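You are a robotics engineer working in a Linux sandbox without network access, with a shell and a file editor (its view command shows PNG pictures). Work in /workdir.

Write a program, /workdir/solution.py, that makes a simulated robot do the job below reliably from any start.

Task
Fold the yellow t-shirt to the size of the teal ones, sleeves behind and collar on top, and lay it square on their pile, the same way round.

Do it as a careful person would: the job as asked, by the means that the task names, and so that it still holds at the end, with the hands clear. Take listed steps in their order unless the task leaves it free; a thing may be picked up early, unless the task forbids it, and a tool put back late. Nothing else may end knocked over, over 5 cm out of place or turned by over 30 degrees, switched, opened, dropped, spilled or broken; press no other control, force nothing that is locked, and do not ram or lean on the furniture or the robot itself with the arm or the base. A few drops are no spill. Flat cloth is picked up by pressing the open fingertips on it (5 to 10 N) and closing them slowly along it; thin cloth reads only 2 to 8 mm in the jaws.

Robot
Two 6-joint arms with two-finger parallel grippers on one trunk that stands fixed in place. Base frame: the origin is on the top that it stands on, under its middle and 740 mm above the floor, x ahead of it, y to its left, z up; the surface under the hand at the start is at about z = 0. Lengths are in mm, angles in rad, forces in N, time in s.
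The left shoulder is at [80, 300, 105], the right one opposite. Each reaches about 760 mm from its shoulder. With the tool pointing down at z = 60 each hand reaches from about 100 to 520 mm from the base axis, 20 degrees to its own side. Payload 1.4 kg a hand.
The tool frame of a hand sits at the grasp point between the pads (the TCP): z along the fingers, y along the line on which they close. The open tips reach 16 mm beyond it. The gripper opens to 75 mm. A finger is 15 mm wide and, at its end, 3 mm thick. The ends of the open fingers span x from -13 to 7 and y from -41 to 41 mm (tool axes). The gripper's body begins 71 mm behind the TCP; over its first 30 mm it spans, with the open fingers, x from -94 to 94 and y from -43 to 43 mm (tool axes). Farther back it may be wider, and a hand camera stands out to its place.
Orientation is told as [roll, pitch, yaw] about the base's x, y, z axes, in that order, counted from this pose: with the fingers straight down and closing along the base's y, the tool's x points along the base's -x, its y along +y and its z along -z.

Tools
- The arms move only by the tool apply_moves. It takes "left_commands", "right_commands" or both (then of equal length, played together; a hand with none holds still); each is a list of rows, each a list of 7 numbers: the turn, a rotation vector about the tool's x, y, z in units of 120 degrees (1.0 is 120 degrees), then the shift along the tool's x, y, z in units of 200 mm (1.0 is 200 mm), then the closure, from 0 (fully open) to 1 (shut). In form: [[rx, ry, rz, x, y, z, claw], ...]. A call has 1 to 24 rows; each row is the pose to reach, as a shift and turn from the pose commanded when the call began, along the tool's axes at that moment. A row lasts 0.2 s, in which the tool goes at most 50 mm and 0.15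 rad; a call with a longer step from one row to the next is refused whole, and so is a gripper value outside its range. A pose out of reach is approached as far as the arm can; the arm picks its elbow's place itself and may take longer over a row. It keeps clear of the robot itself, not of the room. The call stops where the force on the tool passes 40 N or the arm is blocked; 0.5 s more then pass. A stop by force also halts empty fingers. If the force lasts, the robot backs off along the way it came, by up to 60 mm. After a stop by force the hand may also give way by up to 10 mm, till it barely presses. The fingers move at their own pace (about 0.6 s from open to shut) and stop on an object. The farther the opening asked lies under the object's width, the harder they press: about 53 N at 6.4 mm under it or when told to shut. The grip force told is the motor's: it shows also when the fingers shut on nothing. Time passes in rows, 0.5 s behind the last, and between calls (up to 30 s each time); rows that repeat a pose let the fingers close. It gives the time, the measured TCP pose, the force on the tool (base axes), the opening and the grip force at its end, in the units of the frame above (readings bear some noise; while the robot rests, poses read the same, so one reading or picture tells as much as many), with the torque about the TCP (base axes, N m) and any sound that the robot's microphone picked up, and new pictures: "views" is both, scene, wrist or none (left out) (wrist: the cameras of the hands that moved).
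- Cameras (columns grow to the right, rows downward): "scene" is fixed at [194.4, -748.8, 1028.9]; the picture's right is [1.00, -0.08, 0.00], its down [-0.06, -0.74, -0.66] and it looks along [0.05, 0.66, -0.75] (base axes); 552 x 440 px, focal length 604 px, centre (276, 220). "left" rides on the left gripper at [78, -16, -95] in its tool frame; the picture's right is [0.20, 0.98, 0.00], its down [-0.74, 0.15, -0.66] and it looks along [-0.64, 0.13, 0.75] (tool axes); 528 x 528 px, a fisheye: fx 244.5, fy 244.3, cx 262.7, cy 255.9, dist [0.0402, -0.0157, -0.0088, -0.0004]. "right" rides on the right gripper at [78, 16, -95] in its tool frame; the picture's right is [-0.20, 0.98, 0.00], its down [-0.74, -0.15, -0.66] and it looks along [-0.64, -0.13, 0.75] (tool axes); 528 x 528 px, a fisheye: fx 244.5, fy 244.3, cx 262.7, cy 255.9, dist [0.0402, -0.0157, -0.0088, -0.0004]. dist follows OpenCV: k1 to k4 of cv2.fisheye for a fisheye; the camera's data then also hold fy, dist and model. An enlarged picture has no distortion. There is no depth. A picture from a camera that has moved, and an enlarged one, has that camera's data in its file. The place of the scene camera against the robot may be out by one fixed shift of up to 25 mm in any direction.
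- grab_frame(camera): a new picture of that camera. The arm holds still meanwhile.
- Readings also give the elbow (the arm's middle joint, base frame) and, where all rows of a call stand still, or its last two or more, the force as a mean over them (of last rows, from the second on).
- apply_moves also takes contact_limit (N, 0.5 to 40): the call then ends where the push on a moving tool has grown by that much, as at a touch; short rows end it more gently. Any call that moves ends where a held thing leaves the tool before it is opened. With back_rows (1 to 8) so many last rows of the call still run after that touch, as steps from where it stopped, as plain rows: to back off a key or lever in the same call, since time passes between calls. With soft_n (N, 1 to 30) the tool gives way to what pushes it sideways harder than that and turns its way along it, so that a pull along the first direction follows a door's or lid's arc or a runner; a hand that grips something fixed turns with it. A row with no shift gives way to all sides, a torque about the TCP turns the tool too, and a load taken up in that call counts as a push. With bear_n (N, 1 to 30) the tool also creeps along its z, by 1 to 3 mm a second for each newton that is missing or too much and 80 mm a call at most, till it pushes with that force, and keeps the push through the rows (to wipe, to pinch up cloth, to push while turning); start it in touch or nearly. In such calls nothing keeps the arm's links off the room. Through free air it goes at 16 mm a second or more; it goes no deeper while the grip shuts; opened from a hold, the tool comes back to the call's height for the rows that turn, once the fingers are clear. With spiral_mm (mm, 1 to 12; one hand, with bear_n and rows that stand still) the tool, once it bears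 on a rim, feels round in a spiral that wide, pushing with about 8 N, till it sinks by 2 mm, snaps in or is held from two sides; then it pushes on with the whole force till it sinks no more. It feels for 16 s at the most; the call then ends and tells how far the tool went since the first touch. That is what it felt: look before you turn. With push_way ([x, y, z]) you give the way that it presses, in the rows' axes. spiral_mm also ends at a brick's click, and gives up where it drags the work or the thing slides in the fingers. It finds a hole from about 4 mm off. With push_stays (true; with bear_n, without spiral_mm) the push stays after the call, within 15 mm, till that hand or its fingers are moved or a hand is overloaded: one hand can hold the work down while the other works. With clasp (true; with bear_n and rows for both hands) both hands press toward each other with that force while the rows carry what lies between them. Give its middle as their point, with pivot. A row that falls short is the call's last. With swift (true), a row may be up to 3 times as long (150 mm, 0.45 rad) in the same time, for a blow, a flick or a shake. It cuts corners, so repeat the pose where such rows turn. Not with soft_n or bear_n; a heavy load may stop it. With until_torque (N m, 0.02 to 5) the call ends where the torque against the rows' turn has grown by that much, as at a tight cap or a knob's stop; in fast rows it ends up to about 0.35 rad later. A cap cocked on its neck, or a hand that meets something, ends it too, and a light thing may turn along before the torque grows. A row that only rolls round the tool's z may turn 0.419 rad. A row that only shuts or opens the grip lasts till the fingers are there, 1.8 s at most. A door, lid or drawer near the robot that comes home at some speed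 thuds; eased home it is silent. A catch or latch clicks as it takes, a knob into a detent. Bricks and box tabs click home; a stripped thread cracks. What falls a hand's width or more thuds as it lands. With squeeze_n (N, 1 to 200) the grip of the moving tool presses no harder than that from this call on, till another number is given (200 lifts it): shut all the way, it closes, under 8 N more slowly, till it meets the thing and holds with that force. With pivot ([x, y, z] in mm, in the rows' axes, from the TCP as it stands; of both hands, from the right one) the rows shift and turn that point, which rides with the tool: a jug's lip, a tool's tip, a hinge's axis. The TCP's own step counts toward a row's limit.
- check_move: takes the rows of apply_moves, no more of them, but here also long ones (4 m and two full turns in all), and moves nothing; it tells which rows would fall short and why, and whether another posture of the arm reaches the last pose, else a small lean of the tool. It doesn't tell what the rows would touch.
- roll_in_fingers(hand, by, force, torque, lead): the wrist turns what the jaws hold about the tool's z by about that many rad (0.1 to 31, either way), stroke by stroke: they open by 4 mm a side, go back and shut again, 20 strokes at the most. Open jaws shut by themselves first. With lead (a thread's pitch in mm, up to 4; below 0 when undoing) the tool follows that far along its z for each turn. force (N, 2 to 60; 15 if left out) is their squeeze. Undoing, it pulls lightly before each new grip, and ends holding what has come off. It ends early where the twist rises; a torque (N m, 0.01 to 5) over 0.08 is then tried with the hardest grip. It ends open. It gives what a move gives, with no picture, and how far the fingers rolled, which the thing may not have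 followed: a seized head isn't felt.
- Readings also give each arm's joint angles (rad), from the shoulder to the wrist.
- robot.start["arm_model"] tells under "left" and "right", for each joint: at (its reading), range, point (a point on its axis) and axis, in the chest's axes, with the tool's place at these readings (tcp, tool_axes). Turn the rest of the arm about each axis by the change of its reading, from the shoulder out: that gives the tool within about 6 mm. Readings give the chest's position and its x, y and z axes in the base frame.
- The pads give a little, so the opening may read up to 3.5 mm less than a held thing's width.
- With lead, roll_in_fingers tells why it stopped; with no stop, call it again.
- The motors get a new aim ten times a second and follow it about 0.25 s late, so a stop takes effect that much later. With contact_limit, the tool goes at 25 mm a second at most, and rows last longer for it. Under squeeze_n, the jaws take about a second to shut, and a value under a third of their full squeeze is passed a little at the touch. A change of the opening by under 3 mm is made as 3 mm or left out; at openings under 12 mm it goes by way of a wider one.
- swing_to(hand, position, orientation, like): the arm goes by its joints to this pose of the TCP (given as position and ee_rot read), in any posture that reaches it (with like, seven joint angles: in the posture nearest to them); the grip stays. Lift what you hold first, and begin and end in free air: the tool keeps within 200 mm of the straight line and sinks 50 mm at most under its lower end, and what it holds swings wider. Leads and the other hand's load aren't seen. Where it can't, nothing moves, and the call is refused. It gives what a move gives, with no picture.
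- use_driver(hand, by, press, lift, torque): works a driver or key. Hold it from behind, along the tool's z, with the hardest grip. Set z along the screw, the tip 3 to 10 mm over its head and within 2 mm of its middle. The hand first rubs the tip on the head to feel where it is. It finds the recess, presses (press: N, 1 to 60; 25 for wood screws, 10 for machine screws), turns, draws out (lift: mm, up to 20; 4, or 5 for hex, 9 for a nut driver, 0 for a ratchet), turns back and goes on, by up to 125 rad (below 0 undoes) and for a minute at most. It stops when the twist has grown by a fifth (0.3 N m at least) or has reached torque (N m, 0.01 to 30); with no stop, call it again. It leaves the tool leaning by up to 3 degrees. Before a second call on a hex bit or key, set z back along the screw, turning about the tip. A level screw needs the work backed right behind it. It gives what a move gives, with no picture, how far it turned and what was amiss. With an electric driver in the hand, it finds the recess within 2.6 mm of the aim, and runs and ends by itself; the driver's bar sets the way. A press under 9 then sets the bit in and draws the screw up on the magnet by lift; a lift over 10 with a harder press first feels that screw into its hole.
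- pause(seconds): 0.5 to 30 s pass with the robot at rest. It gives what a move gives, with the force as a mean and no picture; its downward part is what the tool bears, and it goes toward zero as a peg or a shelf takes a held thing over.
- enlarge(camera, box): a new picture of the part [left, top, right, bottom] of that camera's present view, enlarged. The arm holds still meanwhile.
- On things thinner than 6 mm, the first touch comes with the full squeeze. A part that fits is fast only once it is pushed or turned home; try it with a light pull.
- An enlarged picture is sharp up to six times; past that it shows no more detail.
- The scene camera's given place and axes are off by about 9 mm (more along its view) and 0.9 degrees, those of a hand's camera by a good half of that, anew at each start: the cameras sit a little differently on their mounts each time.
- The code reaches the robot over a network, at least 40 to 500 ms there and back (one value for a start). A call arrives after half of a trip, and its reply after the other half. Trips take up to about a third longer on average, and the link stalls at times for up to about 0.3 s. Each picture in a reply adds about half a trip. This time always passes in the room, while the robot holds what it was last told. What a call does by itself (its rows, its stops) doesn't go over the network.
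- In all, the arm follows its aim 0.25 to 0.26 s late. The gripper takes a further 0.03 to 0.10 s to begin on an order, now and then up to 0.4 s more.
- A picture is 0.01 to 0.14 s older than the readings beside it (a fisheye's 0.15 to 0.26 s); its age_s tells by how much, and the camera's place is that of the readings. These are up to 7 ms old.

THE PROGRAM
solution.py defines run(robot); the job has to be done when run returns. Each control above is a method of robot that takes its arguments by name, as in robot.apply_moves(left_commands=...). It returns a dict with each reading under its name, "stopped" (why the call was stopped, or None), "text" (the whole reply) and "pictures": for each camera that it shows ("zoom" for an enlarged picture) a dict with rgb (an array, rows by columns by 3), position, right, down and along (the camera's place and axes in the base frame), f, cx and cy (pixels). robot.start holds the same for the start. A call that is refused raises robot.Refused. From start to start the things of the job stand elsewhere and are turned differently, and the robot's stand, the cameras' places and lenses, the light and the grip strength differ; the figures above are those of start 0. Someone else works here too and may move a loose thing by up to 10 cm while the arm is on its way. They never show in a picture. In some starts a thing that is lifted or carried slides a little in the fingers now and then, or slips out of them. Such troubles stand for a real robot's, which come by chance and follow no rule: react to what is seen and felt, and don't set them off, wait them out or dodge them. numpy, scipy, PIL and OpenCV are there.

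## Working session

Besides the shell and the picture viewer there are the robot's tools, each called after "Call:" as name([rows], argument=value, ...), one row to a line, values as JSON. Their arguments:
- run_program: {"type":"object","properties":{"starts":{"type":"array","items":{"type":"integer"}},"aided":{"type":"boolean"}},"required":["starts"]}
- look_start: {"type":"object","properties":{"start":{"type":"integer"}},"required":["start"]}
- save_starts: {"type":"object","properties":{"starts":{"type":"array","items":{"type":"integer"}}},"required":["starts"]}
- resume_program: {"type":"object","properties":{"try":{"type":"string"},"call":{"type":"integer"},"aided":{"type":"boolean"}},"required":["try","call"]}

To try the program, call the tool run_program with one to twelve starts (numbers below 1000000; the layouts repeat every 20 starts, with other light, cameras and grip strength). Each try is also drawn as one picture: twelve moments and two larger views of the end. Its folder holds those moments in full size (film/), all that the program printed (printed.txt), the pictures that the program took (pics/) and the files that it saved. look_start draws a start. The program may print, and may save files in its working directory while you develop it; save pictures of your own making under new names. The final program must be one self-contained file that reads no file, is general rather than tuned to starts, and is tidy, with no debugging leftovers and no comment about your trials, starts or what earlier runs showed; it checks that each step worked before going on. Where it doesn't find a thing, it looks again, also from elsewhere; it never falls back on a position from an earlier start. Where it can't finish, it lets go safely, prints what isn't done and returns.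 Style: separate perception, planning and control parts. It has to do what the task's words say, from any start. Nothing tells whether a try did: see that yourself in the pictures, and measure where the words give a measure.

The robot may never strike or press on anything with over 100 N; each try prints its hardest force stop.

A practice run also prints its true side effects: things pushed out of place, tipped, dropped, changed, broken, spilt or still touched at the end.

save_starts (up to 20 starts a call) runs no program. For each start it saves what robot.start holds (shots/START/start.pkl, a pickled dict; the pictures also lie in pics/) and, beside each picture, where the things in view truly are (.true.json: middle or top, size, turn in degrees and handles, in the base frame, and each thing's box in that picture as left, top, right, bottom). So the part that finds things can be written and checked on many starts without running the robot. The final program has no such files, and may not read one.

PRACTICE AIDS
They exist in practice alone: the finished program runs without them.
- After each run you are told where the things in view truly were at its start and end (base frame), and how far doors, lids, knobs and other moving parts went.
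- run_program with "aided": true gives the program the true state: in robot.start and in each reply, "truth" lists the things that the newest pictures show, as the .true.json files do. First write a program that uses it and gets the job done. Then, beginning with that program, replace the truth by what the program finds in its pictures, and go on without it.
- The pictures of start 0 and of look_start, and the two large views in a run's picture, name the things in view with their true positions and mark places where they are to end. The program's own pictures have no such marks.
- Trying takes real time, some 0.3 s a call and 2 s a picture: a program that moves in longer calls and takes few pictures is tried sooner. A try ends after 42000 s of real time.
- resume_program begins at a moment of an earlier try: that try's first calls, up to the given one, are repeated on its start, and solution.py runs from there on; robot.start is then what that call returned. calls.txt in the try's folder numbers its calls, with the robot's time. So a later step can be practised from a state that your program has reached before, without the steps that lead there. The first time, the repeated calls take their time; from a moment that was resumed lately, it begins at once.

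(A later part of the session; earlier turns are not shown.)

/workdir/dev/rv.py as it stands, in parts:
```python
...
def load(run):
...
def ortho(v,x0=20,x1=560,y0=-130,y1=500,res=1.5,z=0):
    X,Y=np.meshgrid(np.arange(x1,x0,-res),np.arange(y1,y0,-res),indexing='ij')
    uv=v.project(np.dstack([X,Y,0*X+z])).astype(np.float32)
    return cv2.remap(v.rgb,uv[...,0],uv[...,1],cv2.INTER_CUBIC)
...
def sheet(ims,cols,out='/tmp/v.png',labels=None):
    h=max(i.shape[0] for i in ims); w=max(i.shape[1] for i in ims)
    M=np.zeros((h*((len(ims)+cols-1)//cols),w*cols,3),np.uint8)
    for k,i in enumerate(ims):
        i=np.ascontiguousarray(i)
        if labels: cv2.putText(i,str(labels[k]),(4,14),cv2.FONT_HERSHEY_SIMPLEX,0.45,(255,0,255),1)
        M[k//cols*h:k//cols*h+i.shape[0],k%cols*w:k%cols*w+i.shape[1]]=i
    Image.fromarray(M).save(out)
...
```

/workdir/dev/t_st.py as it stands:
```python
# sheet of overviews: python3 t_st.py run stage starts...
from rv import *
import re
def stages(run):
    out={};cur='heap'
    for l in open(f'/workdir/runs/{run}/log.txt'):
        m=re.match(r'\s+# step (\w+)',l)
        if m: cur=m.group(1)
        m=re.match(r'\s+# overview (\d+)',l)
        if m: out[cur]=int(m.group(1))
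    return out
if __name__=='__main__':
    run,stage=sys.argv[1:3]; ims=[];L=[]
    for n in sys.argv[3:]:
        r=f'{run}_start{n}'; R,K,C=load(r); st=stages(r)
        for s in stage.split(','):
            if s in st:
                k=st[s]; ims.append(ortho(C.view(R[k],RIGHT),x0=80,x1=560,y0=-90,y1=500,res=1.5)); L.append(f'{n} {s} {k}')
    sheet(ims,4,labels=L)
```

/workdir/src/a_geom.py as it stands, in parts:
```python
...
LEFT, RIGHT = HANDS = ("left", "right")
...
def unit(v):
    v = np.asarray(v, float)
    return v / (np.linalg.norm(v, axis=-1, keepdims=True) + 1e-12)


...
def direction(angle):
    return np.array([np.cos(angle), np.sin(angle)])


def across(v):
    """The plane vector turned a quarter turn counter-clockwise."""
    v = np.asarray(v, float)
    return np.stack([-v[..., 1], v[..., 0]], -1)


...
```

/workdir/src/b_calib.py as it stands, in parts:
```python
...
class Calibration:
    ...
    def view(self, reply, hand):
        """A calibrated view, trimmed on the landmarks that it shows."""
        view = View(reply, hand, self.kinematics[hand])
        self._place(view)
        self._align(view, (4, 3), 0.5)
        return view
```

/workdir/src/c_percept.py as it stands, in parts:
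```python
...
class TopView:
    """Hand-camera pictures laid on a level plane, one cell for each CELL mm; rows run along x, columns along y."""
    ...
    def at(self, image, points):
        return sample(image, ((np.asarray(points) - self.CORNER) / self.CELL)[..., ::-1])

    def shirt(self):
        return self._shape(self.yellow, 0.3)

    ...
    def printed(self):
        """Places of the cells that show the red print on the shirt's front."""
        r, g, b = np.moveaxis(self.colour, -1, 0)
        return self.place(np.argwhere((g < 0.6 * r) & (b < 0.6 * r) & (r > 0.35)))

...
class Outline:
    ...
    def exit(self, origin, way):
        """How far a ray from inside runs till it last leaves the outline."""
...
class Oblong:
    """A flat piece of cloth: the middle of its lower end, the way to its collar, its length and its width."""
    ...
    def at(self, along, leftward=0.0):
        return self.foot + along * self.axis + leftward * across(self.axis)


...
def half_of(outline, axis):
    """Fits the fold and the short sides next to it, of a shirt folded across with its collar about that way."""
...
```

Call:
run_program(starts=[0,1,2,3,4,5,6,7,8,9,10,11], aided=true)

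```text
start 0: the program ran to its end; ended at 157 s after 40 calls; force stops 0; side effects: none; picture: runs/009_start0/film.png
truly, at the start (base frame, mm): yellow t-shirt middle [279.0, 207.0, 32.0], its own corners (two of the hem, then the upper outer ends) [[275.0, 286.0, 1.0], [283.0, 214.0, 1.0], [181.0, 158.0, 1.0], [356.0, 262.0, 1.0]], the middle of its top edge [257.0, 123.0, 5.0], 20% lying open; folded teal t-shirt middle [308.0, -191.0, 40.0], turned 91.0 degrees; folded teal t-shirt middle [298.0, -195.0, 19.0], turned 89.0 degrees; white board middle [303.0, -195.0, 5.0], turned 90.0 degrees
truly, at the end (base frame, mm): yellow t-shirt middle [376.0, -209.0, 54.0], its own corners (two of the hem, then the upper outer ends) [[411.0, -246.0, 57.0], [392.0, -273.0, 59.0], [308.0, -204.0, 54.0], [406.0, -250.0, 53.0]], the middle of its top edge [234.0, -188.0, 52.0], 36% lying open
sim 40 calls, real 3615

start 1: the program ran to its end; ended at 167 s after 46 calls; force stops 0; side effects: none; picture: runs/009_start1/film.png
truly, at the start (base frame, mm): yellow t-shirt middle [261.0, 213.0, 32.0], its own corners (two of the hem, then the upper outer ends) [[265.0, 134.0, 1.0], [257.0, 206.0, 1.0], [359.0, 262.0, 1.0], [184.0, 158.0, 1.0]], the middle of its top edge [283.0, 297.0, 5.0], 20% lying open; folded teal t-shirt middle [346.0, -173.0, 40.0], turned 95.0 degrees; folded teal t-shirt middle [334.0, -181.0, 19.0], turned 93.0 degrees; white board middle [341.0, -178.0, 5.0], turned 94.0 degrees
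truly, at the end (base frame, mm): yellow t-shirt middle [408.0, -188.0, 50.0], its own corners (two of the hem, then the upper outer ends) [[411.0, -304.0, 2.0], [399.0, -243.0, 52.0], [330.0, -148.0, 54.0], [436.0, -336.0, 4.0]], the middle of its top edge [277.0, -174.0, 52.0], 38% lying open
sim 46 calls, real 3706

start 2: the program ran to its end; ended at 96 s after 29 calls; force stops 1, the hardest at 40 N; side effects: none; picture: runs/009_start2/film.png
truly, at the start (base frame, mm): yellow t-shirt middle [279.0, 207.0, 32.0], its own corners (two of the hem, then the upper outer ends) [[275.0, 286.0, 1.0], [283.0, 214.0, 1.0], [181.0, 158.0, 1.0], [356.0, 262.0, 1.0]], the middle of its top edge [257.0, 123.0, 5.0], 20% lying open; folded teal t-shirt middle [336.0, -184.0, 40.0], turned 87.0 degrees; folded teal t-shirt middle [326.0, -184.0, 19.0], turned 85.0 degrees; white board middle [331.0, -188.0, 5.0], turned 86.0 degrees
truly, at the end (base frame, mm): yellow t-shirt middle [364.0, 186.0, 5.0], its own corners (two of the hem, then the upper outer ends) [[354.0, 348.0, 9.0], [253.0, 50.0, 8.0], [429.0, 17.0, 4.0], [520.0, 386.0, 6.0]], the middle of its top edge [521.0, 128.0, -18.0], 71% lying open
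.08, views="wrist")
    ~~~~^^^^^^^^^^^^^^^^^^^^^^^^^^^^^^^^^^^^^^^^^^^^^^^^^^^^^^^^^^^^^^^^^^^^^^^^^^^^^^^^^^^^^^^^^^^^^^^^^^^^^^^
  File "solution.py", line 1219, in step
    course = Course(K, stations, pile, swerves, rake)
  File "solution.py", line 779, in __init__
    raise OutOfReach("the hands cannot take the cloth that way")
<run_path>.OutOfReach: the hands cannot take the cloth that way

sim 29 calls, real 1807

start 3: the program ran to its end; ended at 181 s after 48 calls; force stops 0; side effects: none; picture: runs/009_start3/film.png
truly, at the start (base frame, mm): yellow t-shirt middle [261.0, 213.0, 32.0], its own corners (two of the hem, then the upper outer ends) [[265.0, 134.0, 1.0], [257.0, 206.0, 1.0], [359.0, 262.0, 1.0], [184.0, 158.0, 1.0]], the middle of its top edge [283.0, 297.0, 5.0], 20% lying open; folded teal t-shirt middle [308.0, -176.0, 40.0], turned 92.0 degrees; folded teal t-shirt middle [298.0, -181.0, 19.0], turned 90.0 degrees; white board middle [303.0, -181.0, 5.0], turned 91.0 degrees
truly, at the end (base frame, mm): yellow t-shirt middle [306.0, -186.0, 64.0], its own corners (two of the hem, then the upper outer ends) [[211.0, -188.0, 52.0], [207.0, -123.0, 52.0], [313.0, -205.0, 66.0], [258.0, -173.0, 53.0]], the middle of its top edge [199.0, -171.0, 57.0], 28% lying open
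sim 48 calls, real 3815

start 4: the program ran to its end; ended at 53 s after 19 calls; force stops 1, the hardest at 40 N; side effects: none; picture: runs/009_start4/film.png
truly, at the start (base frame, mm): yellow t-shirt middle [261.0, 213.0, 32.0], its own corners (two of the hem, then the upper outer ends) [[265.0, 134.0, 1.0], [257.0, 206.0, 1.0], [359.0, 262.0, 1.0], [184.0, 158.0, 1.0]], the middle of its top edge [283.0, 297.0, 5.0], 20% lying open; folded teal t-shirt middle [335.0, -178.0, 40.0], turned 83.0 degrees; folded teal t-shirt middle [325.0, -174.0, 19.0], turned 81.0 degrees; white board middle [329.0, -182.0, 5.0], turned 82.0 degrees
truly, at the end (base frame, mm): yellow t-shirt middle [260.0, 212.0, 29.0], its own corners (two of the hem, then the upper outer ends) [[265.0, 134.0, 1.0], [258.0, 207.0, 1.0], [359.0, 262.0, 1.0], [184.0, 159.0, 1.0]], the middle of its top edge [283.0, 297.0, 5.0], 20% lying open
~~~~~~~~^^^^^^^^^^^^^^^^^^^^^
  File "solution.py", line 1242, in experiment
    top = observe(); hem = hem_of(top.shirt(), (450, 170)); swapped = False
                           ~~~~~~^^^^^^^^^^^^^^^^^^^^^^^^^
  File "solution.py", line 1233, in hem_of
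    return min(hems or hems_of(outline, 260, 360), key=lambda hem: np.linalg.norm(hem.foot - near))
ValueError: min() iterable argument is empty

sim 19 calls, real 281

start 5: the program ran to its end; ended at 157 s after 40 calls; force stops 0; side effects: none; picture: runs/009_start5/film.png
truly, at the start (base frame, mm): yellow t-shirt middle [279.0, 207.0, 32.0], its own corners (two of the hem, then the upper outer ends) [[275.0, 286.0, 1.0], [283.0, 214.0, 1.0], [181.0, 158.0, 1.0], [356.0, 262.0, 1.0]], the middle of its top edge [257.0, 123.0, 5.0], 20% lying open; folded teal t-shirt middle [334.0, -180.0, 40.0], turned 103.0 degrees; folded teal t-shirt middle [324.0, -192.0, 19.0], turned 101.0 degrees; white board middle [330.0, -185.0, 5.0], turned 102.0 degrees
truly, at the end (base frame, mm): yellow t-shirt middle [402.0, -178.0, 51.0], its own corners (two of the hem, then the upper outer ends) [[433.0, -294.0, 2.0], [427.0, -195.0, 52.0], [321.0, -149.0, 54.0], [453.0, -332.0, 6.0]], the middle of its top edge [268.0, -186.0, 52.0], 38% lying open
sim 40 calls, real 3612

start 6: the program ran to its end; ended at 138 s after 42 calls; force stops 0; side effects: none; picture: runs/009_start6/film.png
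truly, at the start (base frame, mm): yellow t-shirt middle [279.0, 207.0, 32.0], its own corners (two of the hem, then the upper outer ends) [[275.0, 286.0, 1.0], [283.0, 214.0, 1.0], [181.0, 158.0, 1.0], [356.0, 262.0, 1.0]], the middle of its top edge [257.0, 123.0, 5.0], 20% lying open; folded teal t-shirt middle [310.0, -184.0, 40.0], turned 89.0 degrees; folded teal t-shirt middle [300.0, -186.0, 19.0], turned 87.0 degrees; white board middle [305.0, -189.0, 5.0], turned 88.0 degrees
truly, at the end (base frame, mm): yellow t-shirt middle [342.0, -201.0, 64.0], its own corners (two of the hem, then the upper outer ends) [[281.0, -210.0, 52.0], [312.0, -211.0, 79.0], [302.0, -192.0, 62.0], [303.0, -177.0, 52.0]], the middle of its top edge [216.0, -187.0, 52.0], 30% lying open
sim 42 calls, real 3469

start 7: the program ran to its end; ended at 140 s after 42 calls; force stops 0; side effects: none; picture: runs/009_start7/film.png
truly, at the start (base frame, mm): yellow t-shirt middle [279.0, 207.0, 32.0], its own corners (two of the hem, then the upper outer ends) [[275.0, 286.0, 1.0], [283.0, 214.0, 1.0], [181.0, 158.0, 1.0], [356.0, 262.0, 1.0]], the middle of its top edge [257.0, 123.0, 5.0], 20% lying open; folded teal t-shirt middle [318.0, -194.0, 40.0], turned 86.0 degrees; folded teal t-shirt middle [308.0, -193.0, 19.0], turned 83.0 degrees; white board middle [312.0, -198.0, 5.0], turned 85.0 degrees
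truly, at the end (base frame, mm): yellow t-shirt middle [322.0, -209.0, 65.0], its own corners (two of the hem, then the upper outer ends) [[249.0, -211.0, 52.0], [264.0, -172.0, 54.0], [313.0, -228.0, 73.0], [262.0, -254.0, 51.0]], the middle of its top edge [224.0, -179.0, 52.0], 28% lying open
sim 42 calls, real 3494

start 8: the program ran to its end; ended at 144 s after 41 calls; force stops 0; side effects: none; picture: runs/009_start8/film.png
truly, at the start (base frame, mm): yellow t-shirt middle [279.0, 207.0, 32.0], its own corners (two of the hem, then the upper outer ends) [[275.0, 286.0, 1.0], [283.0, 214.0, 1.0], [181.0, 158.0, 1.0], [356.0, 262.0, 1.0]], the middle of its top edge [257.0, 123.0, 5.0], 20% lying open; folded teal t-shirt middle [313.0, -188.0, 40.0], turned 86.0 degrees; folded teal t-shirt middle [303.0, -187.0, 19.0], turned 84.0 degrees; white board middle [308.0, -192.0, 5.0], turned 85.0 degrees
truly, at the end (base frame, mm): yellow t-shirt middle [321.0, -199.0, 61.0], its own corners (two of the hem, then the upper outer ends) [[204.0, -224.0, 52.0], [219.0, -138.0, 52.0], [337.0, -241.0, 59.0], [293.0, -203.0, 55.0]], the middle of its top edge [224.0, -154.0, 61.0], 31% lying open
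sim 41 calls, real 3409

start 9: the program ran to its end; ended at 128 s after 41 calls; force stops 0; side effects: none; picture: runs/009_start9/film.png
truly, at the start (base frame, mm): yellow t-shirt middle [279.0, 207.0, 32.0], its own corners (two of the hem, then the upper outer ends) [[275.0, 286.0, 1.0], [283.0, 214.0, 1.0], [181.0, 158.0, 1.0], [356.0, 262.0, 1.0]], the middle of its top edge [257.0, 123.0, 5.0], 20% lying open; folded teal t-shirt middle [319.0, -181.0, 40.0], turned 83.0 degrees; folded teal t-shirt middle [309.0, -177.0, 19.0], turned 80.0 degrees; white board middle [314.0, -185.0, 5.0], turned 82.0 degrees
truly, at the end (base frame, mm): yellow t-shirt middle [349.0, -190.0, 61.0], its own corners (two of the hem, then the upper outer ends) [[200.0, -198.0, 51.0], [218.0, -110.0, 56.0], [369.0, -192.0, 68.0], [405.0, -181.0, 64.0]], the middle of its top edge [262.0, -207.0, 60.0], 31% lying open
sim 41 calls, real 3319

start 10: the program ran to its end; ended at 94 s after 29 calls; force stops 0; side effects: none; picture: runs/009_start10/film.png
truly, at the start (base frame, mm): yellow t-shirt middle [279.0, 207.0, 32.0], its own corners (two of the hem, then the upper outer ends) [[275.0, 286.0, 1.0], [283.0, 214.0, 1.0], [181.0, 158.0, 1.0], [356.0, 262.0, 1.0]], the middle of its top edge [257.0, 123.0, 5.0], 20% lying open; folded teal t-shirt middle [301.0, -189.0, 40.0], turned 77.0 degrees; folded teal t-shirt middle [291.0, -188.0, 19.0], turned 74.0 degrees; white board middle [295.0, -192.0, 5.0], turned 75.0 degrees
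truly, at the end (base frame, mm): yellow t-shirt middle [312.0, 200.0, 6.0], its own corners (two of the hem, then the upper outer ends) [[483.0, 320.0, 2.0], [382.0, 16.0, 2.0], [272.0, 32.0, 18.0], [396.0, 420.0, 2.0]], the middle of its top edge [397.0, 159.0, 6.0], 57% lying open
.08, views="wrist")
    ~~~~^^^^^^^^^^^^^^^^^^^^^^^^^^^^^^^^^^^^^^^^^^^^^^^^^^^^^^^^^^^^^^^^^^^^^^^^^^^^^^^^^^^^^^^^^^^^^^^^^^^^^^^
  File "solution.py", line 1219, in step
    course = Course(K, stations, pile, swerves, rake)
  File "solution.py", line 779, in __init__
    raise OutOfReach("the hands cannot take the cloth that way")
<run_path>.OutOfReach: the hands cannot take the cloth that way

sim 29 calls, real 2389

start 11: the program ran to its end; ended at 95 s after 29 calls; force stops 0; side effects: none; picture: runs/009_start11/film.png
truly, at the start (base frame, mm): yellow t-shirt middle [279.0, 207.0, 32.0], its own corners (two of the hem, then the upper outer ends) [[275.0, 286.0, 1.0], [283.0, 214.0, 1.0], [181.0, 158.0, 1.0], [356.0, 262.0, 1.0]], the middle of its top edge [257.0, 123.0, 5.0], 20% lying open; folded teal t-shirt middle [289.0, -180.0, 40.0], turned 79.0 degrees; folded teal t-shirt middle [279.0, -178.0, 19.0], turned 76.0 degrees; white board middle [283.0, -183.0, 5.0], turned 77.0 degrees
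truly, at the end (base frame, mm): yellow t-shirt middle [306.0, 203.0, 6.0], its own corners (two of the hem, then the upper outer ends) [[472.0, 314.0, 2.0], [373.0, 79.0, 2.0], [274.0, 49.0, 32.0], [382.0, 424.0, 12.0]], the middle of its top edge [398.0, 166.0, 6.0], 55% lying open
.08, views="wrist")
    ~~~~^^^^^^^^^^^^^^^^^^^^^^^^^^^^^^^^^^^^^^^^^^^^^^^^^^^^^^^^^^^^^^^^^^^^^^^^^^^^^^^^^^^^^^^^^^^^^^^^^^^^^^^
  File "solution.py", line 1219, in step
    course = Course(K, stations, pile, swerves, rake)
  File "solution.py", line 779, in __init__
    raise OutOfReach("the hands cannot take the cloth that way")
<run_path>.OutOfReach: the hands cannot take the cloth that way

sim 29 calls, real 2370
```

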